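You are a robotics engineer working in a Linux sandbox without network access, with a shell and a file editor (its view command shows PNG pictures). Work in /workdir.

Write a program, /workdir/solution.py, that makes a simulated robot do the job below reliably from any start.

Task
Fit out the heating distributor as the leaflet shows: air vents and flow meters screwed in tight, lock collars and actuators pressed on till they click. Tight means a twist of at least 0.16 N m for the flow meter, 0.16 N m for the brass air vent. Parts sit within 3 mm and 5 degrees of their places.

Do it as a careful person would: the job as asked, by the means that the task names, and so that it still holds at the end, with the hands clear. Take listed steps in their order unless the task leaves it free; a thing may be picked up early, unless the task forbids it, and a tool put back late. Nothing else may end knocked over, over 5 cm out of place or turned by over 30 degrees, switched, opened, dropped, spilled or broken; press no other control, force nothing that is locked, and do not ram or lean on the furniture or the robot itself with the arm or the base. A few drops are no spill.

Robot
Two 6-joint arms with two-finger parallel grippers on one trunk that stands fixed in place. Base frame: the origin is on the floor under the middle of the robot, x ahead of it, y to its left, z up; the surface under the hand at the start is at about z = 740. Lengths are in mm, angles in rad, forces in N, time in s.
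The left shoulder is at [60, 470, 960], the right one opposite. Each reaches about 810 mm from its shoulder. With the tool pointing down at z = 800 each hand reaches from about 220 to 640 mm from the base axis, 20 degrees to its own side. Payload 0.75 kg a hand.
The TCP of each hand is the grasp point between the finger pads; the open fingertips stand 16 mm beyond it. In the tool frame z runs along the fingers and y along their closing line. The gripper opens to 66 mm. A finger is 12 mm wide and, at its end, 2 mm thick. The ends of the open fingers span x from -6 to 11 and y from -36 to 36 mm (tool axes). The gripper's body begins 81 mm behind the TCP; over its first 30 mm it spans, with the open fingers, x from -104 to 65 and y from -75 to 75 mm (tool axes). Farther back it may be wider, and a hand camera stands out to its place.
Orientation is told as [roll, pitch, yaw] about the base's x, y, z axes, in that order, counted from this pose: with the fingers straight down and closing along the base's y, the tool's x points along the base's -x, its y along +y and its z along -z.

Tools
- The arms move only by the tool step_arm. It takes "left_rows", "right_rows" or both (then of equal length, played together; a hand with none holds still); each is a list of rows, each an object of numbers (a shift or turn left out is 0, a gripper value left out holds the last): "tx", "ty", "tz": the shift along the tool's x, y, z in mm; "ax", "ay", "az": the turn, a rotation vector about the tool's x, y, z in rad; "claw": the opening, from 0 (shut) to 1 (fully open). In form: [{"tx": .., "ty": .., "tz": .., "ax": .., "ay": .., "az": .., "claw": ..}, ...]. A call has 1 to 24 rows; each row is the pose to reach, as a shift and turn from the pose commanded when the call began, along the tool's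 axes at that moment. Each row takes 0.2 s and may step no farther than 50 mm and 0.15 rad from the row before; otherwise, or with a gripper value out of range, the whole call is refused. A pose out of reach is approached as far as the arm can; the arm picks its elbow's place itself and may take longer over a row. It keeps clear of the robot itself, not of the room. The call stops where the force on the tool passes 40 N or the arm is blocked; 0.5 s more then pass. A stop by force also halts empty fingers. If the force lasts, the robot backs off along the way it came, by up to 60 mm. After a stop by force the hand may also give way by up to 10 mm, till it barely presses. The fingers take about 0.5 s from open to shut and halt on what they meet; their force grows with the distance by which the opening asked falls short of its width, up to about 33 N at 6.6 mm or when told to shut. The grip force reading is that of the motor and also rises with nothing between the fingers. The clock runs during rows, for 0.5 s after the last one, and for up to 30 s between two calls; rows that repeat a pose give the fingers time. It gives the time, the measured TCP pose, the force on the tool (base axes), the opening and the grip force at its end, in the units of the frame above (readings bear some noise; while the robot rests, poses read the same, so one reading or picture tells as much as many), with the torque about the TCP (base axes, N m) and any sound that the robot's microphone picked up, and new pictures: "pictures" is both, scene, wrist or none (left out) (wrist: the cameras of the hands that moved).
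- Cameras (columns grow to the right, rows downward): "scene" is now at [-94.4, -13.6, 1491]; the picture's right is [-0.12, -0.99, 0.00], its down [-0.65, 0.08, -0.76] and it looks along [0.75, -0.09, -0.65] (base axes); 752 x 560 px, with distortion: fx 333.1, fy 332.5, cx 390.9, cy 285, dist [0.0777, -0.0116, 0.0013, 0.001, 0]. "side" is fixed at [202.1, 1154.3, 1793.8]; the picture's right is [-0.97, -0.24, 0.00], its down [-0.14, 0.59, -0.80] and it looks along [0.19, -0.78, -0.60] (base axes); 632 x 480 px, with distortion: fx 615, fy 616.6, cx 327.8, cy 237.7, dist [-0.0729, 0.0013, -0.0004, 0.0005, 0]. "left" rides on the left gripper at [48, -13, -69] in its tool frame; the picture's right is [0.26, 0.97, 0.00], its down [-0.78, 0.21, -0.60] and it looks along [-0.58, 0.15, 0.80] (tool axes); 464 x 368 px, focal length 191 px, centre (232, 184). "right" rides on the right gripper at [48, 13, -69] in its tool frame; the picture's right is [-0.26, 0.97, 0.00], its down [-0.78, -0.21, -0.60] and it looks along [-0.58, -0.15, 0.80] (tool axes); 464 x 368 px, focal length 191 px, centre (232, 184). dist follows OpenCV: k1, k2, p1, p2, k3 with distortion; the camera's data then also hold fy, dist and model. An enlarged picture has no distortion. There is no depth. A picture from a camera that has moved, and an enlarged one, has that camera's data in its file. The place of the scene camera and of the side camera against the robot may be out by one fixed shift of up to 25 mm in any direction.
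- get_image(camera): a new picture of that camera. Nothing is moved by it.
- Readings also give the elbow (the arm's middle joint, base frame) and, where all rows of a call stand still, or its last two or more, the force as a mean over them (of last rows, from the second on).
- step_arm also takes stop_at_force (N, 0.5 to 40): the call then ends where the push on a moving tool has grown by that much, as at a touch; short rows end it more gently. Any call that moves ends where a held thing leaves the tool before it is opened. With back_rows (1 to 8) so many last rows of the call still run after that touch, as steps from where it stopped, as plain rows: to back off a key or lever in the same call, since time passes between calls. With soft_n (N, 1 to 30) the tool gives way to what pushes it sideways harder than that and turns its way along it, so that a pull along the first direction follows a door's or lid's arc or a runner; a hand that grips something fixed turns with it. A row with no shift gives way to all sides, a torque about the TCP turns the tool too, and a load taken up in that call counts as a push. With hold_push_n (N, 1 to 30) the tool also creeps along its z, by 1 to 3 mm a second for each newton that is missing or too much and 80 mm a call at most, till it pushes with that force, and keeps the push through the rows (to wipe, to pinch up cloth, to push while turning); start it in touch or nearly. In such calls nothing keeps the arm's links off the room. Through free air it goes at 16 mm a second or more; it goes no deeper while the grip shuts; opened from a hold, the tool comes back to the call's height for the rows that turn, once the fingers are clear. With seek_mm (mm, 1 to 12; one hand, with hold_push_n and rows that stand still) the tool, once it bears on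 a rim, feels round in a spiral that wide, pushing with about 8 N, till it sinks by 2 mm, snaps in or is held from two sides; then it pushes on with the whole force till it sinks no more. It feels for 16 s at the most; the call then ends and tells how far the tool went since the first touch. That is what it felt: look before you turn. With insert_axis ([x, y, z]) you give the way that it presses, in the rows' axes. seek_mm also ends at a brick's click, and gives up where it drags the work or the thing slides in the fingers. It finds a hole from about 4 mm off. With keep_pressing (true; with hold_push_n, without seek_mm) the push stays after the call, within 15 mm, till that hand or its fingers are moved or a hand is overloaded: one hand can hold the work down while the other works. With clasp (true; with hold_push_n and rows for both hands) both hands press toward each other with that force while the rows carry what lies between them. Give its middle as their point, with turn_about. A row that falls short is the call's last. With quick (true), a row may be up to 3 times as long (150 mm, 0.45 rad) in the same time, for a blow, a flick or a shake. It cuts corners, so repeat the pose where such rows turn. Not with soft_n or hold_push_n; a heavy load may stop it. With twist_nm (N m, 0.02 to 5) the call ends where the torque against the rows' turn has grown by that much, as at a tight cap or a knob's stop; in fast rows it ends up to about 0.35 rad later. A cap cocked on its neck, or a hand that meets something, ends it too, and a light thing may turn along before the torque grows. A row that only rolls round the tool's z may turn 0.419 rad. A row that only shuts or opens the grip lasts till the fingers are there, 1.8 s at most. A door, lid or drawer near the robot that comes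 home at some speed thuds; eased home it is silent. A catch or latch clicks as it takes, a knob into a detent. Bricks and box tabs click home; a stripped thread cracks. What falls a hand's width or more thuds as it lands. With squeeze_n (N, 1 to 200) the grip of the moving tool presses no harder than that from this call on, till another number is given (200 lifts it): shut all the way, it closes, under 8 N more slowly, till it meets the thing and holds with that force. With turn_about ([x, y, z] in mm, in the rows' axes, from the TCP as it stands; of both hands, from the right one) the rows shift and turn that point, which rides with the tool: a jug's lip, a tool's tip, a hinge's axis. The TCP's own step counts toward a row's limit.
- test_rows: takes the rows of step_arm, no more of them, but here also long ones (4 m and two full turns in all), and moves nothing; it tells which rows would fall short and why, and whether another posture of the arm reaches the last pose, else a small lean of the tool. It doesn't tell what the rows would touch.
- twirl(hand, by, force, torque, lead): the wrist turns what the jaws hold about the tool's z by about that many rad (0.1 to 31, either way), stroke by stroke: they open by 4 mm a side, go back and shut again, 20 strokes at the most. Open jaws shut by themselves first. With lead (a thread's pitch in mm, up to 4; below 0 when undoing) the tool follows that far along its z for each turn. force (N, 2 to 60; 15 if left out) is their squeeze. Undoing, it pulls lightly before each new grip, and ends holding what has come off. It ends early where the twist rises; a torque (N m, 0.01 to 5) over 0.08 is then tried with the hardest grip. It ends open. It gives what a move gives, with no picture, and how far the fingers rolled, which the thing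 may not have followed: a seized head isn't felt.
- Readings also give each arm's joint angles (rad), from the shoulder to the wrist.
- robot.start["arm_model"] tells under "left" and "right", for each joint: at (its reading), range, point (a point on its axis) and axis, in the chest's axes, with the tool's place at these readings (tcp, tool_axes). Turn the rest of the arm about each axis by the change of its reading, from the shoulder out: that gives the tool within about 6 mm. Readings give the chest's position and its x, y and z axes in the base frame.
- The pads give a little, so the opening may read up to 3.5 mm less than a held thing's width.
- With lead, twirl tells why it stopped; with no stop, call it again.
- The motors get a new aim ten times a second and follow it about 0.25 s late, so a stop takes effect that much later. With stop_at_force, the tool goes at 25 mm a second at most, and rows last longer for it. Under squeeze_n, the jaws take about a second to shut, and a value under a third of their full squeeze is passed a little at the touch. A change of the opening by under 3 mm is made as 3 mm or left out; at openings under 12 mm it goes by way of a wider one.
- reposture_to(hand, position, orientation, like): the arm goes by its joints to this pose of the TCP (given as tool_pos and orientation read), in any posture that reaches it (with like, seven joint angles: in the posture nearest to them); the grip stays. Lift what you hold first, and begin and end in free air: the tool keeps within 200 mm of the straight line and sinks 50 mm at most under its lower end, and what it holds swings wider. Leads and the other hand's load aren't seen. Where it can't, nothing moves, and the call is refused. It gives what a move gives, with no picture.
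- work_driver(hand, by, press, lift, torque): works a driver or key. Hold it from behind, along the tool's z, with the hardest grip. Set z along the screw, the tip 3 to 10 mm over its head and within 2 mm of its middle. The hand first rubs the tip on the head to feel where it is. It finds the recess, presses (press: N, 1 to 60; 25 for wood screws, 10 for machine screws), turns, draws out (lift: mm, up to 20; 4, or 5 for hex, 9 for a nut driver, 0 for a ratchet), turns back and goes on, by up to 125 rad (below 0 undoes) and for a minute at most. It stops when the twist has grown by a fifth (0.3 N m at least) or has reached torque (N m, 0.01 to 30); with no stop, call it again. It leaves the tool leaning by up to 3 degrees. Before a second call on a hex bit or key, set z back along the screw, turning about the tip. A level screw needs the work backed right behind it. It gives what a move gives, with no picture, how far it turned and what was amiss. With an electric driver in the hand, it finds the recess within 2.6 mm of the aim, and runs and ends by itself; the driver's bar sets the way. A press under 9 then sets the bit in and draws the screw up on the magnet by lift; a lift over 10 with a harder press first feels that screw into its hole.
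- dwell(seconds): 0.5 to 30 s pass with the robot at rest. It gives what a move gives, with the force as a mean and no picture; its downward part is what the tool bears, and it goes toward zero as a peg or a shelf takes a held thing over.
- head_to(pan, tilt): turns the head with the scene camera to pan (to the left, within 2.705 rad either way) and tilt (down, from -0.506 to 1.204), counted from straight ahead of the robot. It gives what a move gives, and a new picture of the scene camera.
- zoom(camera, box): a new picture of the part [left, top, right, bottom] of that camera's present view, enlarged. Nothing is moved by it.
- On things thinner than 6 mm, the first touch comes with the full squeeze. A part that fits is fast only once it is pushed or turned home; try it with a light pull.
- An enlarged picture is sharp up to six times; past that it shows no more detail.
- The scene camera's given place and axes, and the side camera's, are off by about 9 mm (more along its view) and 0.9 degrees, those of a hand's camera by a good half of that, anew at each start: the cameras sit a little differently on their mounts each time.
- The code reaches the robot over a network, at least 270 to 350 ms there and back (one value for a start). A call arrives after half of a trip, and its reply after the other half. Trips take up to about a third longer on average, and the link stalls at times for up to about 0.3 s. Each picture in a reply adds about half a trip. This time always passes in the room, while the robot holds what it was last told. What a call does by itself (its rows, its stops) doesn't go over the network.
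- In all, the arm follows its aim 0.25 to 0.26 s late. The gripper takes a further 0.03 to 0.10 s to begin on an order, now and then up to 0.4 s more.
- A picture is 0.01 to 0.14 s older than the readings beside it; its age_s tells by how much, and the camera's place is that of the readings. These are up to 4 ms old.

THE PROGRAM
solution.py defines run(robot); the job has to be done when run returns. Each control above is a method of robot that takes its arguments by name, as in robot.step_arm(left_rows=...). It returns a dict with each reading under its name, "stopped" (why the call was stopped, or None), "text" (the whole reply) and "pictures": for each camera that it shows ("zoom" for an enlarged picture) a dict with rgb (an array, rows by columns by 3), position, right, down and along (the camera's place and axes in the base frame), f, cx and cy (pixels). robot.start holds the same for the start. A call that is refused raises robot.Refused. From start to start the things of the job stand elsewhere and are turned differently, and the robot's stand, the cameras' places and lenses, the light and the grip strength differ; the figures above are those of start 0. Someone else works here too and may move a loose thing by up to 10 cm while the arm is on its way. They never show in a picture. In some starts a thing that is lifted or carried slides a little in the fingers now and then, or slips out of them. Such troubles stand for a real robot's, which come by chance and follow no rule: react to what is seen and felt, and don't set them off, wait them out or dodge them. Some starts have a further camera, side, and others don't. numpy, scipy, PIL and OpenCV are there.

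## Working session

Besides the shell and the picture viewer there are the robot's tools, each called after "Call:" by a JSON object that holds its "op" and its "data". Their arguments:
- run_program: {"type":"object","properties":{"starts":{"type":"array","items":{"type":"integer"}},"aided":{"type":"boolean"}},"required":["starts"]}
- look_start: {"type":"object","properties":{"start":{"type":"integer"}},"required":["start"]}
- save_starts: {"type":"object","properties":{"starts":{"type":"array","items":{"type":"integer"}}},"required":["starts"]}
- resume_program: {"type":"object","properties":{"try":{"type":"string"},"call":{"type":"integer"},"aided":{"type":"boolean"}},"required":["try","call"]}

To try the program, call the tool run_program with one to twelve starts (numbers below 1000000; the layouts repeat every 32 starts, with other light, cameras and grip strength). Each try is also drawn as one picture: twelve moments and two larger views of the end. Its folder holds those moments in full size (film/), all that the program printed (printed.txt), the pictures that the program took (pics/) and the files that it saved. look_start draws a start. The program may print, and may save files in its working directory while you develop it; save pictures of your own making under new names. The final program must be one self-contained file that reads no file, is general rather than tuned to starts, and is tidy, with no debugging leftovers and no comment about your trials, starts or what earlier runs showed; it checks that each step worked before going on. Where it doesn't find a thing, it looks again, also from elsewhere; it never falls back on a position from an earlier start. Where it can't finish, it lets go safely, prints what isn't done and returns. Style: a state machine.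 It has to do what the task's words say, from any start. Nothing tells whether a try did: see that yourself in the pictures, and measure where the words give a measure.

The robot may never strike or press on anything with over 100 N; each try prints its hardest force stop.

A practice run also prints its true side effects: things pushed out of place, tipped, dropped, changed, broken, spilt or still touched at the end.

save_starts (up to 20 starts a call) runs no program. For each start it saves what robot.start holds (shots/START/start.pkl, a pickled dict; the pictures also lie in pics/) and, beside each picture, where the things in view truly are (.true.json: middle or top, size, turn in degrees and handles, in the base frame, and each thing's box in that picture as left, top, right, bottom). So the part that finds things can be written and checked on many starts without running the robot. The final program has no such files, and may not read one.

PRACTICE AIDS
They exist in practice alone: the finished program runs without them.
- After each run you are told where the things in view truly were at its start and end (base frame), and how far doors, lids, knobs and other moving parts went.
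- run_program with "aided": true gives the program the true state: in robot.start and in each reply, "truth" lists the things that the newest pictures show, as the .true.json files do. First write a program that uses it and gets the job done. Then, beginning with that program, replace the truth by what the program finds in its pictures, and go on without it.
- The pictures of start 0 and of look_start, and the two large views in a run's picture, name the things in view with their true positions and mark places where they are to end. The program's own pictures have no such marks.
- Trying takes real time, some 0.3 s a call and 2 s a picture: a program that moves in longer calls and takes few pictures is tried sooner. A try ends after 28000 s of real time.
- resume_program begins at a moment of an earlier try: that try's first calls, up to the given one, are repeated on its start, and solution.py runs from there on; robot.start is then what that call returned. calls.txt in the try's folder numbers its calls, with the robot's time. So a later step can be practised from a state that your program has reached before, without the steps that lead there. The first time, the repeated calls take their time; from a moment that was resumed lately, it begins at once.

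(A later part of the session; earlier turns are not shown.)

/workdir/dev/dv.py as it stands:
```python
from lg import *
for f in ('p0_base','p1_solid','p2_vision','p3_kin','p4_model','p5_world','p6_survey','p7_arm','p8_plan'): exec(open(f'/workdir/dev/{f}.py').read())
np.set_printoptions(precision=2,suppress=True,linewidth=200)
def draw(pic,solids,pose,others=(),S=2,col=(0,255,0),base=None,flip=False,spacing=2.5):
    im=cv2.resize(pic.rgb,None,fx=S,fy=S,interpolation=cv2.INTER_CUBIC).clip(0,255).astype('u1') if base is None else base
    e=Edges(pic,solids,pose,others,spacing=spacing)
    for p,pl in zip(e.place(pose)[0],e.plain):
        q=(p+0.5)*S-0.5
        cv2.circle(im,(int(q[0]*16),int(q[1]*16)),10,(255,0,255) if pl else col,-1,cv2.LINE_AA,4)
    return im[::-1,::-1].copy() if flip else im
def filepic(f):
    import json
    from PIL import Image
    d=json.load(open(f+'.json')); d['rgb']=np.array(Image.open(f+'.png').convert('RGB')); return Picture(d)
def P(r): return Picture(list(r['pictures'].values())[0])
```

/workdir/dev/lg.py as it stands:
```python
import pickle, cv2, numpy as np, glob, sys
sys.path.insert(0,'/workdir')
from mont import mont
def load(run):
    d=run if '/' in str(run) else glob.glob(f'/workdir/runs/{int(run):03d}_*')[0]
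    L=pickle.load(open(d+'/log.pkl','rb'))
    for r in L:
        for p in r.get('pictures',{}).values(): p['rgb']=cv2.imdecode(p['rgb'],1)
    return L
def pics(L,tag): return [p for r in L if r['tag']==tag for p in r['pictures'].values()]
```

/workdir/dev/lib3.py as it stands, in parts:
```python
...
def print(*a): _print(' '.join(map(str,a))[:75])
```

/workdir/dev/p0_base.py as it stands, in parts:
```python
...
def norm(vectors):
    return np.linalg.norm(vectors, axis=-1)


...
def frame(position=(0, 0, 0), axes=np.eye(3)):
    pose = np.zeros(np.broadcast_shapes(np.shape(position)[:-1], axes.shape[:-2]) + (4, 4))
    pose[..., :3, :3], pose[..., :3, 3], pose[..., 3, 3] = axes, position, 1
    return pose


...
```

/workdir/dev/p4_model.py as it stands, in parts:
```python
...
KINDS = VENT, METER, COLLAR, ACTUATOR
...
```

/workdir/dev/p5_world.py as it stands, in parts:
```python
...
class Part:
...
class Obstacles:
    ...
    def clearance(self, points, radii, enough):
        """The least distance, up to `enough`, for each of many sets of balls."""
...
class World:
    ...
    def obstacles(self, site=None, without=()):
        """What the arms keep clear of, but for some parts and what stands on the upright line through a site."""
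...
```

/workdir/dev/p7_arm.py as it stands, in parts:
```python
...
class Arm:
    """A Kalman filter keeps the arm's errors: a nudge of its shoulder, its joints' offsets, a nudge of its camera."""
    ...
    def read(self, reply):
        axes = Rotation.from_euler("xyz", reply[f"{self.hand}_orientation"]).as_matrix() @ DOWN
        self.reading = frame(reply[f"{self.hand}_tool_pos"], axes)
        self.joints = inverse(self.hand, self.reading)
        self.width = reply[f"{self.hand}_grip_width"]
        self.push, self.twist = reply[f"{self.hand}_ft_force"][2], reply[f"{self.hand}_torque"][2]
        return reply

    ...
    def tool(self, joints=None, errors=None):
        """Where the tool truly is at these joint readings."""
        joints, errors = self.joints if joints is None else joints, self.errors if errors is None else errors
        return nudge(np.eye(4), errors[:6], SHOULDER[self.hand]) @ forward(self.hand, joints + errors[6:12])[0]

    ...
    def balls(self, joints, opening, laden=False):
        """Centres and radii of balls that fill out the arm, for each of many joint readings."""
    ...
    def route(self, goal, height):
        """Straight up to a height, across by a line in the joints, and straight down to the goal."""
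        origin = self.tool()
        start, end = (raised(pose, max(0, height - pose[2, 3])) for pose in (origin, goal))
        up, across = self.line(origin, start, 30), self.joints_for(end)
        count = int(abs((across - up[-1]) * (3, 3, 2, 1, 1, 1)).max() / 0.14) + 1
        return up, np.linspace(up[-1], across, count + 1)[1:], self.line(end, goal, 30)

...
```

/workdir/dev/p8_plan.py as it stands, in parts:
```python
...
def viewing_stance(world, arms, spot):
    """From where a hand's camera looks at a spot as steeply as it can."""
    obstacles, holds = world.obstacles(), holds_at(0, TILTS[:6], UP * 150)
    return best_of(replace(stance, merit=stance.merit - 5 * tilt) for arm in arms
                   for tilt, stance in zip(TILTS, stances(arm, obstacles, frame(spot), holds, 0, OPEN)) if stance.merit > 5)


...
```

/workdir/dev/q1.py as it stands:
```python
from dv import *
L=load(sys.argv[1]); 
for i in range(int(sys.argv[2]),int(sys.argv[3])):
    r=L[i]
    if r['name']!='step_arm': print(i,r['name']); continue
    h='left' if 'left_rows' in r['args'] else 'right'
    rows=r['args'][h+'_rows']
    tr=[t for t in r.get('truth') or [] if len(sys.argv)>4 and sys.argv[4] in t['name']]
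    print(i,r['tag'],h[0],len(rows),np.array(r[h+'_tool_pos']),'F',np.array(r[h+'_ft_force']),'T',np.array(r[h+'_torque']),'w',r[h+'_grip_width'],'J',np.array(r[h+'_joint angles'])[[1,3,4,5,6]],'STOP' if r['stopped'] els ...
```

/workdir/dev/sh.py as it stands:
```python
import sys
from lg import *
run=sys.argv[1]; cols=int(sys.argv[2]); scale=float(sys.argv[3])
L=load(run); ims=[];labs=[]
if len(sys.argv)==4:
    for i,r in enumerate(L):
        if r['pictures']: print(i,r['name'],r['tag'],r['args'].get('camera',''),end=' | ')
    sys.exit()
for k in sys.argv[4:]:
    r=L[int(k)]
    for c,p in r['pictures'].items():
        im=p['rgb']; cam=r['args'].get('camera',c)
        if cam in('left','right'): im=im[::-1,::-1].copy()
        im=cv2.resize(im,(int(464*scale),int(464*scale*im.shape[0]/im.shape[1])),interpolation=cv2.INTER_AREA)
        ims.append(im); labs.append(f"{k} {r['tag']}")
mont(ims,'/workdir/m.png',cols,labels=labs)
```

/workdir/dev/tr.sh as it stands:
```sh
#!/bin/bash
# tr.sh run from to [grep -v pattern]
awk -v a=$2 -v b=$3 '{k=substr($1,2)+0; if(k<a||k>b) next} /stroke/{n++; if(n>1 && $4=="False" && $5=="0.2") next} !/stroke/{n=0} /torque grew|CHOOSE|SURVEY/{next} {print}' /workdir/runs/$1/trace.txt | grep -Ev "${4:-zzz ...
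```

```bash
cd /workdir/dev && ./tr.sh 022_start4 60 135 'bearings|settled'; grep -n "actuator" ../runs/022_start4/trace.txt | grep move; ./tr.sh 022_start4 1120 1260 'settled|bearings'; ./tr.sh 022_start11 255 300 'settled'
```

```text
[61] lower True [1. 0.7 0.1] to 0.0 F[ 0.3 -0.3 5.8] Tz 0.05
[63] hold 0.47 w 31.7 tip [ 0.3 0.2 38.9] tilt [0. 0.3] TRUE d[ 1. -0.5 -0.2] tilt 0
[71] loose ven[503 54] ven[492 325] met[391 266] met[416 321] met[441 376] col[ 457 -186] col[ 365 -221] col[ 414 -286] act[ 702 -348] act[ 554 -337] 
[71] move air vent [502.7 54.3 811. ] r t0.60 h50±0 m8.8 -> [ 601.7 -123. 816. ] 8.5
[71] PICK t=167 cpu=54
[75] find 0.47 n57 [1.7 0.3 1. ] TRUE d[ 3. -0. 0.] tilt 0
[78] find 0.48 n74 [-0.1 0.3 0.3] TRUE d[ 1.3 -0.3 -1. ] tilt 0
[81] closed 31.7 F[1.6 1.2 6.6] Tz 0.04
[85] hold 0.49 w 31.7 tip [ 0.4 -0.1 37.5] tilt [-0.8 -0.4] TRUE d[ 0.5 -0.5 0. ] tilt 0
[85] PUT t=193 cpu=55
[86] >> stopped in row 9 (right hand): the held thing left the tool
[86] SETBACK the right arm was stopped: stopped in row 9 (right hand): the held thing left the tool
[86] RECOVER t=197 cpu=55
[89] EXAMINE t=202 cpu=56
[92] anyhow air vent [586. -82.] 90 0.20 at [537. -43. 776.] tilt 0 az 0 TRUE d[ 4.2 -0.3 -0.4] tilt 14
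[93] anyhow air vent [537. -43.] 16 0.14 at [537. -43. 776.] tilt 0 az 0 TRUE d[ 4.6 0.1 -0.4] tilt 14
[98] loose ven[492 325] met[391 266] met[416 321] met[441 376] col[ 457 -186] col[ 365 -221] col[ 414 -286] act[ 702 -348] act[ 554 -337] act[ 643 -27
[98] LOOK_AROUND t=217 cpu=61
[102] anyhow air vent [582. -41.] 90 0.36 at [537. -42. 775.] tilt 0 az 0 TRUE d[ 4.6 -0.6 0.6] tilt 14
[103] anyhow air vent [537. -42.] 16 0.27 at [537. -42. 775.] tilt 0 az 0 TRUE d[ 4.2 -1. 1.5] tilt 14
[106] anyhow air vent [581. -41.] 90 0.33 at [537. -42. 776.] tilt 0 az 0 TRUE d[ 4.3 -1.2 0.2] tilt 14
[107] anyhow air vent [537. -42.] 16 0.25 at [537. -41. 774.] tilt 0 az 0 TRUE d[ 3.7 -1.8 1.5] tilt 14
[110] anyhow air vent [491. -71.] 90 0.15 at [563. -31. 756.] tilt 91 az 125 TRUE d[-21.5 -12.3 20.3] tilt 14
[113] anyhow air vent [484. -27.] 90 0.12 at [567. -41. 757.] tilt 91 az 74 TRUE d[-25.4 -2.1 19.4] tilt 14
[116] anyhow air vent [484. -27.] 90 0.12 at [557. -19. 757.] tilt 91 az 122 TRUE d[-15.5 -23.7 19.5] tilt 14
[119] anyhow air vent [552. -71.] 90 0.10 at [503. -2. 847.] tilt 0 az 0 TRUE d[ 38.6 -41.1 -70.5] tilt 14
[126] anyhow air vent [553. 29.] 90 0.14 at [502. 1. 846.] tilt 0 az 0 TRUE d[ 39.5 -43.5 -70.4] tilt 14
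[133] anyhow air vent [ 540. -120.] 90 0.11 at [545. -35. 756.] tilt 88 az 151 TRUE d[-3.7 -7.9 19.5] tilt 14
436:[1044]   move actuator [ 702.4 -348.2  740. ] r t0.50 h10±0 m9.0 -> [375.  -87.5 740. ]  8.6
455:[1077]   move actuator [375.  -87.5 740. ] l t0.60 h-55±0 m8.7 -> [602.7  53.7 811.5]  8.7
488:[1124]   move actuator [ 642.9 -278.1  740. ] r t0.70 h-15±0 m8.2 -> [602.4  -1.3 811.5]  8.2
521:[1171]   move actuator [ 553.6 -336.7  740. ] r t0.70 h50±0 m8.0 -> [602.1 -56.3 811.5]  6.7
[1122] loose act[ 554 -337] act[ 643 -278] block True
[1124] loose act[ 554 -337] act[ 643 -278] block True
[1124] move actuator [ 642.9 -278.1 740. ] r t0.70 h-15±0 m8.2 -> [602.4 -1.3 811.5] 8.2
[1124] PICK t=2420 cpu=287
[1127] find 0.48 n122 [ 1. 1.1 -0.9] TRUE d[ 1. -0.4 0. ] tilt 0
[1130] find 0.57 n152 [-0.1 -0.2 0.3] TRUE d[ 0.1 -1.5 0.9] tilt 0
[1133] closed 41.6 F[-5.8 -2.4 4.1] Tz -0.11
[1136] hold 0.66 w 41.6 tip [ 0.5 -0. 29.2] tilt [0.2 0.2] TRUE d[ 0.4 -1.9 0.7] tilt 1
[1136] PUT t=2448 cpu=288
[1140] hold 0.58 w 41.6 tip [ 0.6 -0.1 29.3] tilt [0.8 1.1] TRUE d[ 0.2 0.1 -1.2] tilt 2
[1143] hold 0.55 w 41.6 tip [ 0.6 -0.1 29.3] tilt [-0.1 -0.1] TRUE d[-0.4 -0. 0.5] tilt 0
[1145] lower True [-0.5 0.1 -0.9] to 0.0 F[5.3 3.1 4.1] Tz 0.06
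[1147] hold 0.63 w 41.6 tip [ 0.6 -0.1 29.3] tilt [-0.3 0. ] TRUE d[0.2 0. 0.3] tilt 0
[1150] fasten r t0.70 h40±0 m8.6
[1150] PRESS t=2470 cpu=292
[1156] find 0.63 n134 [-0.3 0.4 0.4] TRUE d[0. 0. 0.2] tilt 0
[1156] height 1.1 TRUE d[0. 0. 1.] tilt 0
[1159] push F[-10.8 -9.1 15.3] Tz -0.01 [-2.8 -3.7 72.7]
[1160] push F[-5.4 -5.4 21.5] Tz 0.0 [-2.9 -3.8 72.4]
[1161] >> snap
[1161] push F[-8.4 -7.5 28.2] Tz 0.05 [-2.7 -4. 71.3]
[1169] loose act[ 554 -337] block True
[1171] loose act[ 554 -337] block True
[1171] move actuator [ 553.6 -336.7 740. ] r t0.70 h50±0 m8.0 -> [602.1 -56.3 811.5] 6.7
[1171] PICK t=2496 cpu=299
[1174] find 0.40 n117 [ 1.7 -2.1 -0.5] TRUE d[ 1. -1.3 0. ] tilt 0
[1177] find 0.56 n152 [-0.4 -0.2 0.2] TRUE d[-0.7 0.8 0.5] tilt 0
[1180] closed 41.6 F[ 1.6 -0.6 4.2] Tz 0.16
[1183] hold 0.63 w 41.6 tip [ 0. -0. 29.7] tilt [-0.3 -0.1] TRUE d[-0.5 1.2 0.5] tilt 0
[1183] PUT t=2522 cpu=300
[1188] hold 0.56 w 41.6 tip [-0.1 -0. 29.8] tilt [ 0.4 -0.4] TRUE d[ 0.3 -0.4 0.7] tilt 0
[1191] hold 0.55 w 41.6 tip [-0.1 -0. 29.8] tilt [-0.3 -0. ] TRUE d[ 0.5 -0.2 0.4] tilt 1
[1194] lower True [-0.4 -0.1 -1. ] to 0.0 F[3.5 0.8 4.2] Tz 0.14
[1196] hold 0.56 w 41.6 tip [-0. 0. 29.8] tilt [0.2 0.1] TRUE d[ 0.4 -0. 0.3] tilt 0
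[1199] fasten r t0.50 h35±0 m9.0
[1199] PRESS t=2548 cpu=303
[1205] find 0.60 n134 [-0.2 0.1 0.1] TRUE d[0. 0. 0.2] tilt 0
[1205] height 0.8 TRUE d[0. 0. 1.] tilt 0
[1208] push F[ 7.6 4.9 17.6] Tz 0.02 [-0.6 -0.8 73. ]
[1209] push F[-9. -6.3 21.2] Tz 0.01 [-0.4 -0.7 72.7]
[1210] >> snap
[1210] push F[ 1.8 2. 26.4] Tz 0.11 [-0.5 -0.8 71.5]
[1217] loose block True
[1219] loose block True
[1221] loose block True
[1221] LOOK_AROUND t=2574 cpu=305
[1225] anyhow air vent [552. -71.] 90 0.06 at [ 502. -124. 852.] tilt 0 az 0 TRUE d[99.8 0.8 -4.8] tilt 0
[1232] anyhow air vent [553. 29.] 90 0.00
[1238] anyhow air vent [ 540. -360.] 90 0.00 at [ 580. -400. 756.] tilt 90 az -60 TRUE d[ 21.3 276.9 90.5] tilt 0
[1241] anyhow air vent [ 540. -240.] 90 0.01 at [ 531. -151. 757.] tilt 89 az -48 TRUE d[ 10.1 107.8 19.4] tilt 14
[1244] anyhow air vent [ 660. -360.] 90 0.00 at [ 723. -419. 756.] tilt 90 az 90 TRUE d[-121.2 295.8 90.5] tilt 0
[1247] anyhow air vent [ 420. -360.] 90 0.02 at [ 393. -405. 756.] tilt 90 az 92 TRUE d[208.6 281.5 90.6] tilt 0
[1250] anyhow air vent [ 660. -240.] 90 0.03 at [ 696. -180. 777.] tilt 0 az 0 TRUE d[-94.3 57.1 70.4] tilt 0
[1253] anyhow air vent [ 540. -480.] 90 0.01 at [ 552. -418. 757.] tilt 90 az -150 TRUE d[ 49.7 295.2 90.1] tilt 0
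[1256] anyhow air vent [ 420. -240.] 90 0.03 at [ 388. -163. 756.] tilt 90 az 180 TRUE d[153.3 120.2 19.5] tilt 14
[1259] anyhow air vent [ 660. -480.] 90 0.00 at [ 696. -542. 756.] tilt 90 az 135 TRUE d[-94.2 418.8 90.6] tilt 0
[257] loose met[ 605 -241] ven[ 532 -211] met[ 598 -179] met[ 609 -299] col[680 336] col[694 263] col[727 400] act[409 223] act[554 265] act[453 339] 
[257] move air vent [ 532.2 -210.5 751. ] r t0.80 h80±0 m7.8 -> [604.7 21.2 811. ] 7.3
[257] PICK t=633 cpu=91
[260] find 0.46 n64 [ 2.6 -1.6 0.6] TRUE d[-0.5 0.2 0. ] tilt 0
[263] find 0.46 n81 [0.5 0.5 0.2] TRUE d[-3.1 1.8 -0.6] tilt 0
[266] closed 31.6 F[-3.4 -1.4 2.6] Tz 0.11
[269] SETBACK the air vent is not to be made out between the fingers
[269] RECOVER t=660 cpu=93
[271] PUT t=665 cpu=93
[274] bearings True 0.37 n428 [ 0.2 -0.3 0.2]
[275] hold 0.50 w 31.6 tip [ 1. -0.2 60.5] tilt [-1. -1.1] TRUE d[-0.6 -0.7 0.7] tilt 1
[277] bearings True 0.46 n331 [-0.2 0. -1. ]
[278] hold 0.51 w 31.6 tip [ 1. -0.2 60.5] tilt [-0.3 -0. ] TRUE d[-0.3 0.2 1.4] tilt 0
[280] lower True [-0.9 1. -1.8] to 0.0 F[2.9 3.2 3.7] Tz 0.01
[281] bearings True 0.38 n432 [-0. 0.2 0.8]
[282] hold 0.48 w 31.6 tip [ 0.9 -0.2 60.5] tilt [ 0.2 -0. ] TRUE d[-0.1 -0.3 1.1] tilt 0
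[290] loose met[ 605 -241] ven[605 21] met[ 598 -179] met[ 609 -299] col[680 336] col[694 263] col[727 400] act[409 223] act[554 265] act[453 339] blo
[290] move air vent [604.7 21.2 811. ] l t0.70 h-40±0 m8.6 -> [603.7 142.9 816. ] 7.2
[290] PICK t=695 cpu=103
[294] find 0.55 n64 [-1.8 0.3 -0.1] TRUE d[-1. 1. -0.] tilt 0
[297] find 0.55 n76 [-0.1 -0.3 0.3] TRUE d[0.8 0.7 0.1] tilt 0
[300] closed 31.6 F[-3.3 4.5 4.2] Tz 0.0
```

```bash
cd /workdir/dev && ./tr.sh 022_start4 1077 1122 'settled|bearings'; cat > q2.py <<'E'
from dv import *
L=load(sys.argv[1]); key=sys.argv[2]; near=np.array(eval(sys.argv[3])); last=None
for i,r in enumerate(L):
    for t in r.get('truth') or []:
        if key in t['name'] and norm(np.array(t['centre'][:2])-near)<8:
            s=(t['centre'],t['foot_top_z'],t['tilt'],t['yaw'])
            if s!=last: print(i,r['tag'],s); last=s
E
python3 q2.py /workdir/runs/022_start4 actuator 600,45; python3 q2.py /workdir/runs/022_start4 actuator 600,-10;  python3 sh.py /workdir/runs/022_start4 3 1 92 93 102 103 1225 1232; cp /workdir/m.png /workdir/m1.png; python3 sh.py /workdir/runs/022_start2 3 1 1433 1436 1447 1516 1530 1536 1559 1560 1572
```

```text
[1077] loose act[375 -88] act[ 554 -337] act[ 643 -278] block True
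[1077] move actuator [375. -87.5 740. ] l t0.60 h-55±0 m8.7 -> [602.7 53.7 811.5] 8.7
[1077] PICK t=2343 cpu=275
[1081] find 0.57 n127 [ 0.4 0.3 -1.6] TRUE d[-0.1 -0.5 0. ] tilt 0
[1084] find 0.59 n155 [-0.1 -0.1 1. ] TRUE d[-0.5 -0.8 1.6] tilt 0
[1087] closed 41.8 F[-1.7 2.3 5.2] Tz 0.0
[1090] hold 0.62 w 41.8 tip [ 0.5 0.1 30.7] tilt [ 0.1 -0.8] TRUE d[-0.6 -1.2 0.7] tilt 1
[1090] PUT t=2374 cpu=276
[1094] hold 0.59 w 41.8 tip [ 0.6 0.1 31.3] tilt [1. 1.6] TRUE d[0.3 0.8 0.2] tilt 2
[1097] hold 0.57 w 41.8 tip [ 0.6 0.1 31.3] tilt [0.2 0.1] TRUE d[-0.2 -0.3 1.1] tilt 0
[1099] lower True [-0.8 0.6 -2.3] to 0.0 F[-1.3 0.8 4.5] Tz -0.02
[1101] hold 0.56 w 41.8 tip [ 0.6 0.1 31.3] tilt [-0.2 0. ] TRUE d[ 0.4 -0.2 1. ] tilt 0
[1104] fasten l t0.60 h-35±0 m8.8
[1104] PRESS t=2395 cpu=279
[1110] find 0.57 n148 [-0.1 0.1 -0.6] TRUE d[-0. 0. 0.2] tilt 0
[1110] height 0.2 TRUE d[-0. 0. 1.] tilt 0
[1113] push F[ 9.8 -7.2 17.7] Tz 0.01 [-1.3 1.5 71.8]
[1114] push F[-4.5 4.7 21.4] Tz -0.03 [-1.7 1.8 71.9]
[1115] >> snap
[1115] push F[-14.8 12.5 25.8] Tz -0.11 [-1.5 2.1 71. ]
[1122] loose act[ 554 -337] act[ 643 -278] block True
1091 put ([599.0, 42.0, 873.0], [844.0, 901.0], 2, 7.0)
1092 put ([599.0, 43.0, 871.0], [842.0, 899.0], 2, 7.0)
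1093 put ([599.0, 43.0, 870.0], [842.0, 899.0], 2, 7.0)
1095 put ([599.0, 45.0, 862.0], [835.0, 890.0], 0, 7.0)
1096 put ([599.0, 45.0, 862.0], [834.0, 889.0], 0, 7.0)
1097 put ([599.0, 45.0, 861.0], [834.0, 889.0], 0, 7.0)
1098 put ([599.0, 45.0, 857.0], [829.0, 884.0], 0, 7.0)
1099 put ([600.0, 45.0, 839.0], [811.0, 866.0], 0, 7.0)
1102 put ([600.0, 45.0, 839.0], [811.0, 867.0], 0, 7.0)
1103 put ([600.0, 45.0, 839.0], [811.0, 866.0], 0, 7.0)
1113 press ([600.0, 44.0, 838.0], [810.0, 867.0], 1, 7.0)
1114 press ([600.0, 44.0, 838.0], [811.0, 866.0], 0, 7.0)
1115 press ([600.0, 45.0, 838.0], [810.0, 865.0], 0, 7.0)
1345 look_around ([600.0, 45.0, 838.0], [810.0, 865.0], 0, 6.0)
1383 look_around ([599.0, 43.0, 840.0], [810.0, 870.0], 5, 3.0)
1384 recover ([600.0, 45.0, 839.0], [811.0, 866.0], 0, -1.0)
1137 put ([596.0, -12.0, 872.0], [844.0, 901.0], 2, 6.0)
1138 put ([598.0, -14.0, 867.0], [838.0, 895.0], 2, 6.0)
1140 put ([598.0, -14.0, 865.0], [837.0, 894.0], 2, 6.0)
1141 put ([600.0, -10.0, 864.0], [836.0, 892.0], 0, 6.0)
1142 put ([600.0, -10.0, 864.0], [836.0, 891.0], 0, 6.0)
1144 put ([600.0, -10.0, 856.0], [829.0, 884.0], 0, 6.0)
1145 put ([600.0, -10.0, 839.0], [812.0, 867.0], 0, 6.0)
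1146 put ([600.0, -10.0, 839.0], [811.0, 867.0], 0, 6.0)
1147 put ([600.0, -10.0, 839.0], [811.0, 866.0], 0, 6.0)
1148 put ([600.0, -10.0, 839.0], [811.0, 867.0], 0, 6.0)
1149 put ([600.0, -10.0, 839.0], [811.0, 866.0], 0, 6.0)
1159 press ([600.0, -10.0, 839.0], [811.0, 866.0], 0, 5.0)
1160 press ([600.0, -10.0, 838.0], [811.0, 866.0], 0, 6.0)
1161 press ([600.0, -10.0, 838.0], [810.0, 865.0], 0, 6.0)
```

View /workdir/m1.png

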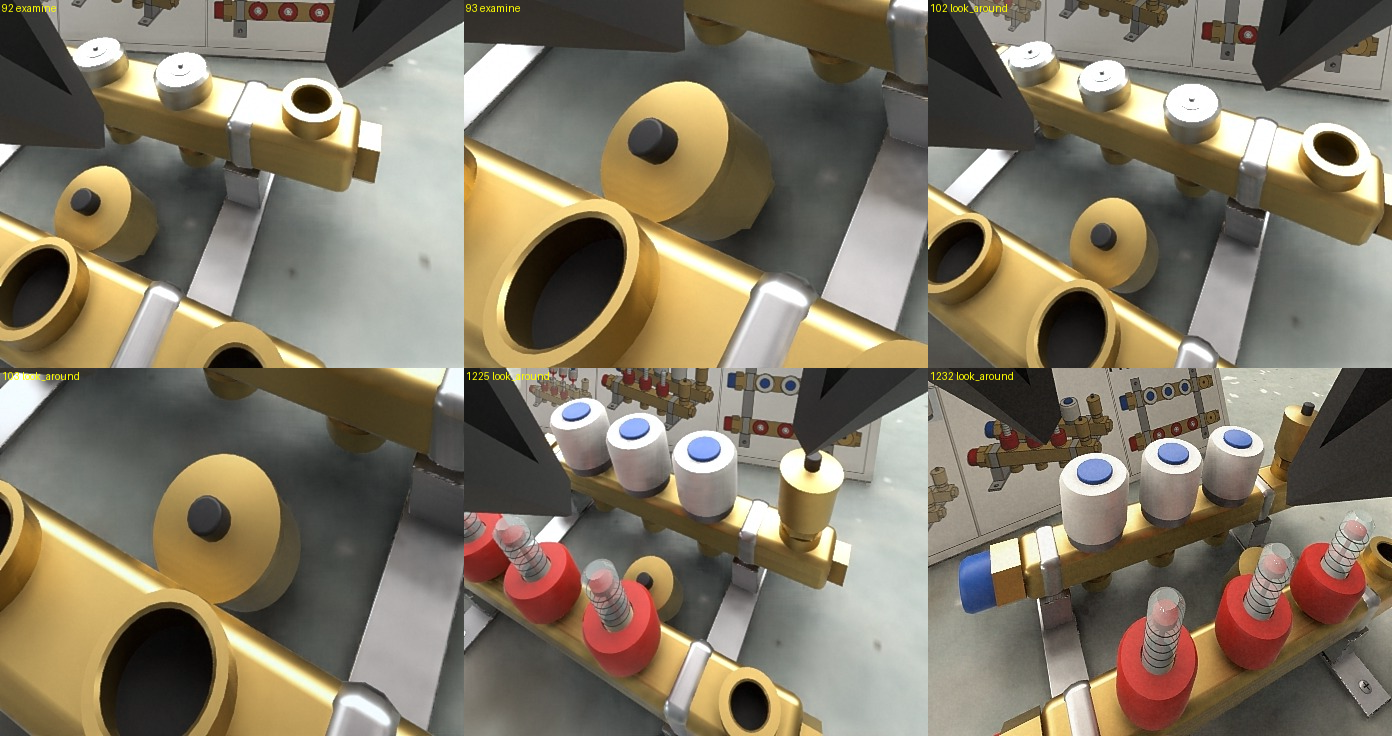

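View /workdir/m.png

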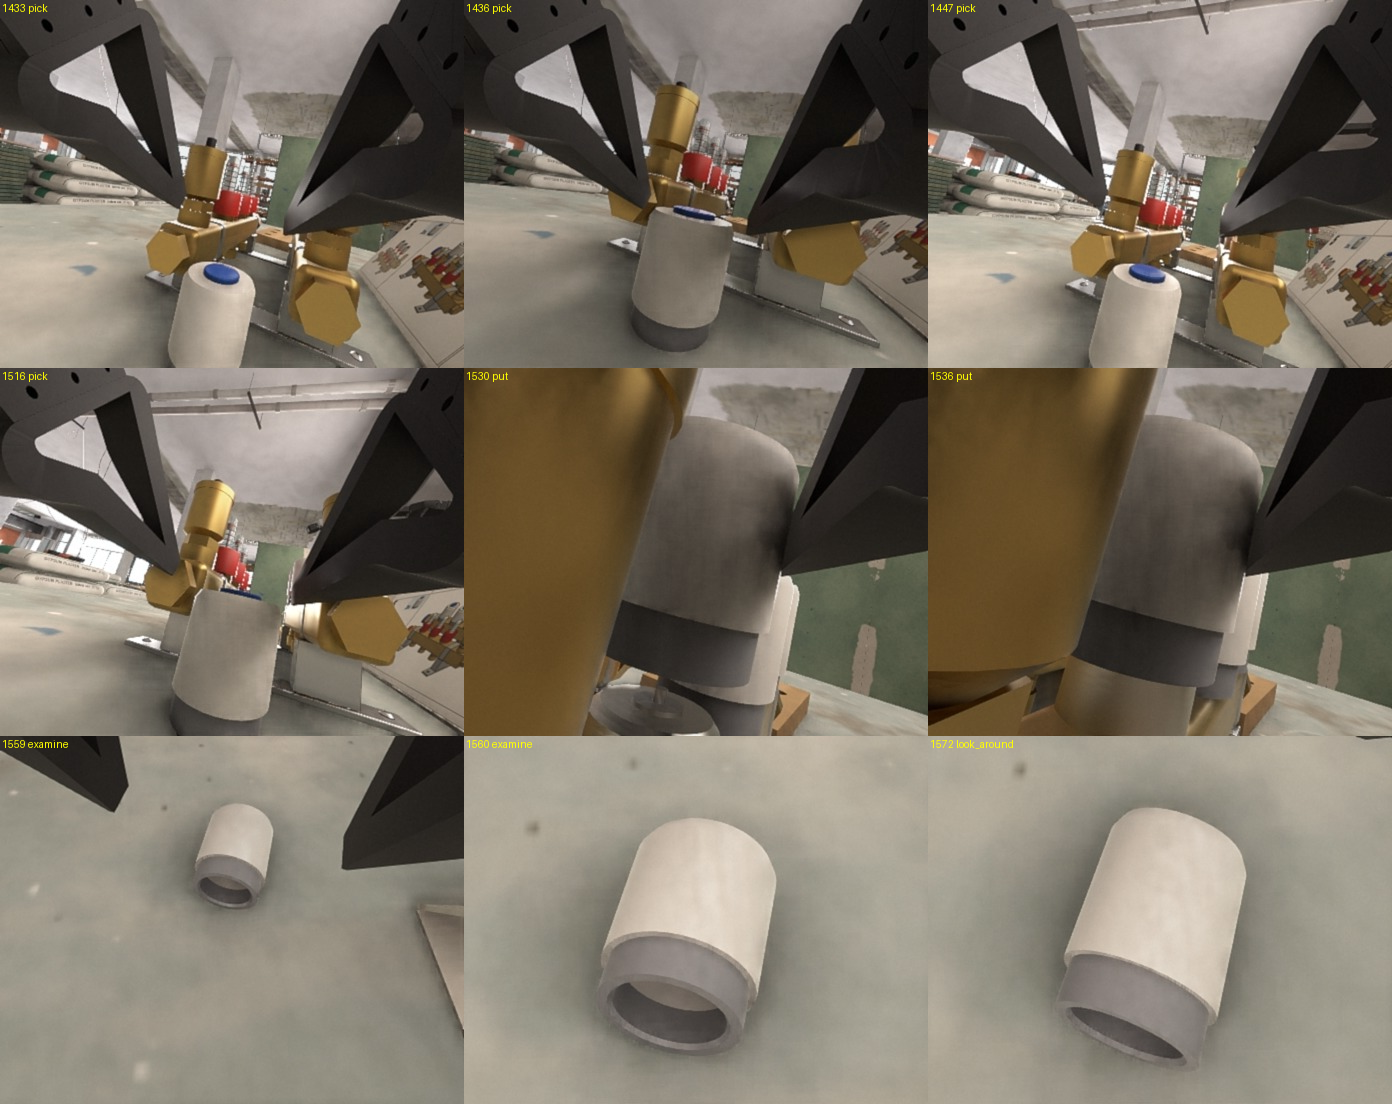

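```bash
cd /workdir/dev && cat o3.txt | tail -9; ./tr.sh 022_start4 1295 1312; python3 q1.py /workdir/runs/022_start4 1298 1310 | cut -c1-150; python3 q1.py /workdir/runs/022_start4 1377 1385 | cut -c1-150
```

```text
1 [231. 104.] v:9,8,F8 v:9,9,F9 m:7,F7 m:8,F8 m:9,F8 c:8,F9 c:8,F9 c:8,F9 a:9,9,F9 a:8,F9 a:6,F9 96s
3 [241.  -3.] v:9,8,F8 v:9,9,F9 m:7,F7 m:8,F8 m:8,F8 c:8,F9 c:8,F9 c:8,F9 a:9,9,F9 a:8,F9 a:6,F9 78s
4 [238.  54.] v:9,8,F8 v:9,9,F9 m:7,F7 m:8,F8 m:8,F8 c:8,F9 c:8,F9 c:8,F9 a:9,9,F9 a:8,F9 a:6,F9 68s
5 [239.  98.] v:9,8,F8 v:9,9,F9 m:7,F7 m:8,F8 m:8,F8 c:8,F9 c:8,F9 c:8,F9 a:8,F9 a:8,F9 a:6,F9 40s
6 [216. -94.] v:9,8,F8 v:9,9,F9 m:7,F7 m:8,F8 m:8,F8 c:8,F9 c:9,F9 c:8,F9 a:9,9,F9 a:8,F9 a:6,F9 66s
7 [224.  78.] v:9,8,F8 v:9,9,F9 m:7,F7 m:8,F8 m:8,F8 c:8,F9 c:8,F9 c:8,F9 a:9,9,F9 a:8,F9 a:6,F9 77s
8 [238. -74.] v:9,8,F8 v:9,9,F9 m:7,F7 m:8,F8 m:9,F8 c:8,F9 c:9,F9 c:8,F9 a:9,9,F9 a:8,F9 a:6,F9 63s
9 [271. -82.] v:9,8,F8 v:9,9,F9 m:7,F7 m:8,F8 m:9,F8 c:8,F9 c:8,F9 c:8,F9 a:9,9,F9 a:8,F9 a:6,F9 67s
10 [252. -78.] v:9,8,F8 v:9,9,F9 m:7,F7 m:8,F8 m:9,F8 c:8,F9 c:9,F9 c:8,F9 a:9,9,F9 a:8,F9 a:6,F9 80s
[1298] anyhow air vent [ 300. -120.] 90 0.02 at [ 348. -124. 756.] tilt 90 az -30 TRUE d[192.9 81.2 19.6] tilt 14
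[1301] anyhow air vent [540. 0.] 90 0.18 at [588. -21. 756.] tilt 90 az 42 TRUE d[-46.8 -21.7 19.7] tilt 14
[1307] SETBACK the left hand has met something
[1307] RECOVER t=2787 cpu=328
[1310] EXAMINE t=2792 cpu=328
1298 zoom
1299 look_around r 22 [507.9 -39.8 886.9] F [2.1 1.9 3.2] T [-0.14  0.15  0.02] w 65.9 J [ 0.86  0.82  0.11  1.17 -0.21]  
1300 look_around r 1 [510.3 -44.6 882.6] F [15.5 14.4  0.1] T [-0.19  0.13  0.03] w 65.9 J [ 0.85  0.86  0.11  1.14 -0.23]  
1301 zoom
1302 look_around r 24 [ 367.8 -550.4 1073. ] F [ 9.4 -2.2  2.6] T [ 0.  -0.3  0. ] w 65.9 J [-0.17  1.72  0.06  1.54 -0.38]  
1303 look_around r 4 [ 307.5 -573.3 1070. ] F [ 8.5 -3.4  2.3] T [-0.04 -0.25 -0.02] w 65.9 J [-0.31  1.87  0.05  1.57 -0.4 ]  
1304 look_around r 1 [ 302.4 -570.6 1070.8] F [ 7.3 -4.6  3.4] T [-0.03 -0.27  0.03] w 65.9 J [-0.33  1.88  0.04  1.58 -0.38]  
1305 look_around l 24 [605.2 144.6 951.7] F [-15.    9.4  -1.9] T [ 0.16  0.18 -0.04] w 65.5 J [ 0.73  0.89  0.07  1.05 -0.23]  
1306 look_around l 6 [591.9  37.6 877.3] F [ 2.2 -2.  13.1] T [ 0.49 -0.02  0.15] w 65.5 J [ 0.94  0.79  0.09  0.82 -0.23]  
1307 look_around l 2 [583.8  24.7 881.6] F [-1.5  1.2  1.7] T [ 0.1   0.3  -0.03] w 65.5 J [ 0.94  0.78  0.07  0.82 -0.21]  
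1308 recover l 2 [576.   13.2 884.6] F [-13.5  11.6  -1.7] T [-0.11 -0.06  0.02] w 65.5 J [ 0.94  0.77  0.05  0.82 -0.18]  
1309 recover l 2 [576.1  13.  885. ] F [-11.9  10.7  -1. ] T [-0.13 -0.11  0.  ] w 65.5 J [ 0.94  0.77  0.05  0.82 -0.18]  
1377 zoom
1378 look_around r 24 [ 385.2 -540.3 1070.8] F [ 8.5 -2.7  2.6] T [ 0.   -0.28 -0.05] w 65.9 J [-0.13  1.69  0.06  1.52 -0.37]  
1379 look_around r 5 [ 307.6 -573.6 1067. ] F [ 7.6 -2.5  3.2] T [-0.01 -0.25 -0.02] w 65.9 J [-0.31  1.87  0.04  1.57 -0.4 ]  
1380 look_around r 1 [ 301.8 -571.5 1069.7] F [ 8.  -3.8  4. ] T [-0.04 -0.2   0.04] w 65.9 J [-0.33  1.88  0.04  1.58 -0.38]  
1381 look_around l 24 [603.9 142.6 952.3] F [-15.6   8.5  -1.9] T [ 0.17  0.2  -0.05] w 65.5 J [ 0.73  0.89  0.07  1.05 -0.22]  
1382 look_around l 6 [591.6  33.5 877.4] F [ 4.6 -3.7 13.4] T [ 0.51 -0.02  0.2 ] w 65.3 J [ 0.95  0.76  0.09  0.83 -0.23]  
1383 look_around l 2 [583.6  19.9 881.6] F [-13.4  12.8  -2.9] T [-0.22 -0.25 -0.02] w 65.5 J [ 0.95  0.75  0.06  0.83 -0.2 ]  pop
1384 recover l 2 [575.3   5.5 889.7] F [-15.1  13.6  -1.6] T [-0.26 -0.1   0.03] w 65.5 J [ 0.95  0.73  0.03  0.84 -0.17]  
```

```bash
cd /workdir/dev && cat > rs.py <<'E'
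from dv import *
exec(open('/workdir/dev/p9_job.py').read())
KN={k.name:k for k in KINDS}
def ds(s): return '%s t%.2f h%.0f±%.0f m%.1f'%(s.arm.hand[0],np.arctan2(s.hold[0,2],-s.hold[2,2]),np.degrees(s.heading),np.degrees(s.sweep),s.merit) if s else 'NONE'
def restore(S):
    w=World(S['dist']); w.leaflet=S['leaflet']; w.block=S['block']
    w.loose=[Part(KN[n],p,s) for n,p,s in S['loose']]
    for seat,(p,d) in zip(w.seats,S['seats']):
        seat.done=d; seat.part=p and Part(KN[p[0]],p[1],p[2])
    arms=[]
    for a in S['arms']:
        arm=Arm.__new__(Arm); arm.failures=[]; arm.__dict__.update(a); arm.held=None; arms.append(arm)
    return w,arms
def snap(L,i):
    for r in L[i::-1]:
        if 'anyhow' in r: return restore(r['anyhow'][4])
        if 'jobs' in r: return restore(list(r['jobs'].values())[-1])
E
cat > q3.py <<'E'
from rs import *
L=load('/workdir/runs/022_start4'); w,arms=snap(L,1301)
for spot in ([660,-120,740],[660,0,740],[780,0,740]):
    st=viewing_stance(w,arms,np.array(spot,float)); print(spot,ds(st))
    if not st: continue
    a=st.arm; goal=st.tool(frame(spot)); print(goal[:3,3],a.tool()[:3,3])
    ob=w.obstacles()
    for height in np.arange(min(a.tool()[2,3],goal[2,3]),1200,25):
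        up,across,down=a.route(goal,height)
        print(round(height),[ob.clearance(*a.balls(p,66),28).min().round(1) for p in (up,across,down)],a.tool(across[-1])[:3,3],len(across))
E
python3 q3.py
```

```text
[660, -120, 740] r t0.40 h10±0 m6.6
[ 602.47 -130.14  878.16] [512.9  -34.48 878.93]
878 [np.float64(10.1), np.float64(-5.2), np.float64(9.9)] [ 602.47 -130.14  878.16] 6
903 [np.float64(15.3), np.float64(10.1), np.float64(9.9)] [ 602.47 -130.14  903.16] 6
928 [np.float64(15.6), np.float64(28.0), np.float64(9.9)] [ 602.47 -130.14  928.16] 5
953 [np.float64(15.7), np.float64(28.0), np.float64(9.9)] [ 602.47 -130.14  953.16] 5
978 [np.float64(15.7), np.float64(28.0), np.float64(9.9)] [ 602.47 -130.14  978.16] 5
1003 [np.float64(15.7), np.float64(28.0), np.float64(9.9)] [ 600.42 -131.53 1002.15] 5
1028 [np.float64(19.7), np.float64(28.0), np.float64(9.9)] [ 592.99 -136.55 1022.98] 5
1053 [np.float64(19.0), np.float64(28.0), np.float64(9.9)] [ 585.2  -141.82 1042.8 ] 5
1078 [np.float64(18.5), np.float64(28.0), np.float64(9.9)] [ 577.12 -147.28 1061.58] 5
1103 [np.float64(18.2), np.float64(28.0), np.float64(9.9)] [ 568.82 -152.89 1079.34] 5
1128 [np.float64(17.9), np.float64(28.0), np.float64(9.9)] [ 560.38 -158.6  1096.09] 5
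1153 [np.float64(17.7), np.float64(28.0), np.float64(9.9)] [ 551.84 -164.36 1111.87] 5
1178 [np.float64(19.7), np.float64(28.0), np.float64(9.9)] [ 543.27 -170.16 1126.69] 5
[660, 0, 740] l t0.60 h-45±0 m5.7
[600.11  59.89 863.8 ] [ 299.58  560.49 1062.13]
864 [np.float64(28.0), np.float64(1.9), np.float64(9.2)] [600.11  59.89 863.8 ] 28
889 [np.float64(28.0), np.float64(17.9), np.float64(9.2)] [600.11  59.89 888.8 ] 27
914 [np.float64(28.0), np.float64(28.0), np.float64(9.2)] [600.11  59.89 913.8 ] 27
939 [np.float64(28.0), np.float64(28.0), np.float64(9.2)] [600.11  59.89 938.8 ] 27
964 [np.float64(28.0), np.float64(28.0), np.float64(9.2)] [600.11  59.89 963.8 ] 27
989 [np.float64(28.0), np.float64(28.0), np.float64(9.2)] [597.97  61.48 987.89] 28
1014 [np.float64(28.0), np.float64(28.0), np.float64(9.2)] [ 591.59   66.2  1009.71] 27
1039 [np.float64(28.0), np.float64(28.0), np.float64(9.2)] [ 584.76   71.27 1030.6 ] 26
1064 [np.float64(28.0), np.float64(28.0), np.float64(9.2)] [ 577.55   76.62 1050.51] 25
1089 [np.float64(28.0), np.float64(28.0), np.float64(9.2)] [ 570.02   82.2  1069.45] 25
1114 [np.float64(28.0), np.float64(28.0), np.float64(9.2)] [ 562.26   87.95 1087.4 ] 24
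1139 [np.float64(28.0), np.float64(28.0), np.float64(9.2)] [ 554.32   93.83 1104.38] 23
1164 [np.float64(28.0), np.float64(28.0), np.float64(9.2)] [ 546.27   99.8  1120.4 ] 21
1189 [np.float64(28.0), np.float64(28.0), np.float64(9.2)] [ 538.16  105.82 1135.49] 21
[780, 0, 740] NONE
```

```bash
cd /workdir/runs && cat 01[6-9]_*/trace.txt 02*/trace.txt | grep ">>" | sed 's/.*>> *//; s/stopped in row [0-9]* ([a-z]* hand)//; s/[0-9.]\+/N/g' | cut -c1-60,105- | sort | uniq -c | sort -rn | head -20; grep -l "pop" 01[6-9]_*/trace.txt 02*/trace.txt; grep -h "pop" 02*/trace.txt | cut -c1-60; cat ../dev/o3.txt | tail -8
```

```text
     98 : the torque grew by the amount asked; the commanded pose is
     90 snap
     32 : the force on the tool passed its limit at N N (the reading
      3 : the held thing left the tool; the commanded pose is now th
      1 pop
022_start4/trace.txt
[1383]    >>  pop
4 [238.  54.] v:9,8,F8 v:9,9,F9 m:7,F7 m:8,F8 m:8,F8 c:8,F9 c:8,F9 c:8,F9 a:9,9,F9 a:8,F9 a:6,F9 68s
5 [239.  98.] v:9,8,F8 v:9,9,F9 m:7,F7 m:8,F8 m:8,F8 c:8,F9 c:8,F9 c:8,F9 a:8,F9 a:8,F9 a:6,F9 40s
6 [216. -94.] v:9,8,F8 v:9,9,F9 m:7,F7 m:8,F8 m:8,F8 c:8,F9 c:9,F9 c:8,F9 a:9,9,F9 a:8,F9 a:6,F9 66s
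7 [224.  78.] v:9,8,F8 v:9,9,F9 m:7,F7 m:8,F8 m:8,F8 c:8,F9 c:8,F9 c:8,F9 a:9,9,F9 a:8,F9 a:6,F9 77s
8 [238. -74.] v:9,8,F8 v:9,9,F9 m:7,F7 m:8,F8 m:9,F8 c:8,F9 c:9,F9 c:8,F9 a:9,9,F9 a:8,F9 a:6,F9 63s
9 [271. -82.] v:9,8,F8 v:9,9,F9 m:7,F7 m:8,F8 m:9,F8 c:8,F9 c:8,F9 c:8,F9 a:9,9,F9 a:8,F9 a:6,F9 67s
10 [252. -78.] v:9,8,F8 v:9,9,F9 m:7,F7 m:8,F8 m:9,F8 c:8,F9 c:9,F9 c:8,F9 a:9,9,F9 a:8,F9 a:6,F9 80s
12 [226. -39.] v:9,8,F8 v:9,9,F9 m:7,F7 m:8,F8 m:8,F8 c:9,F9 c:8,F9 c:8,F9 a:9,9,F9 a:8,F9 a:6,F9 65s
```

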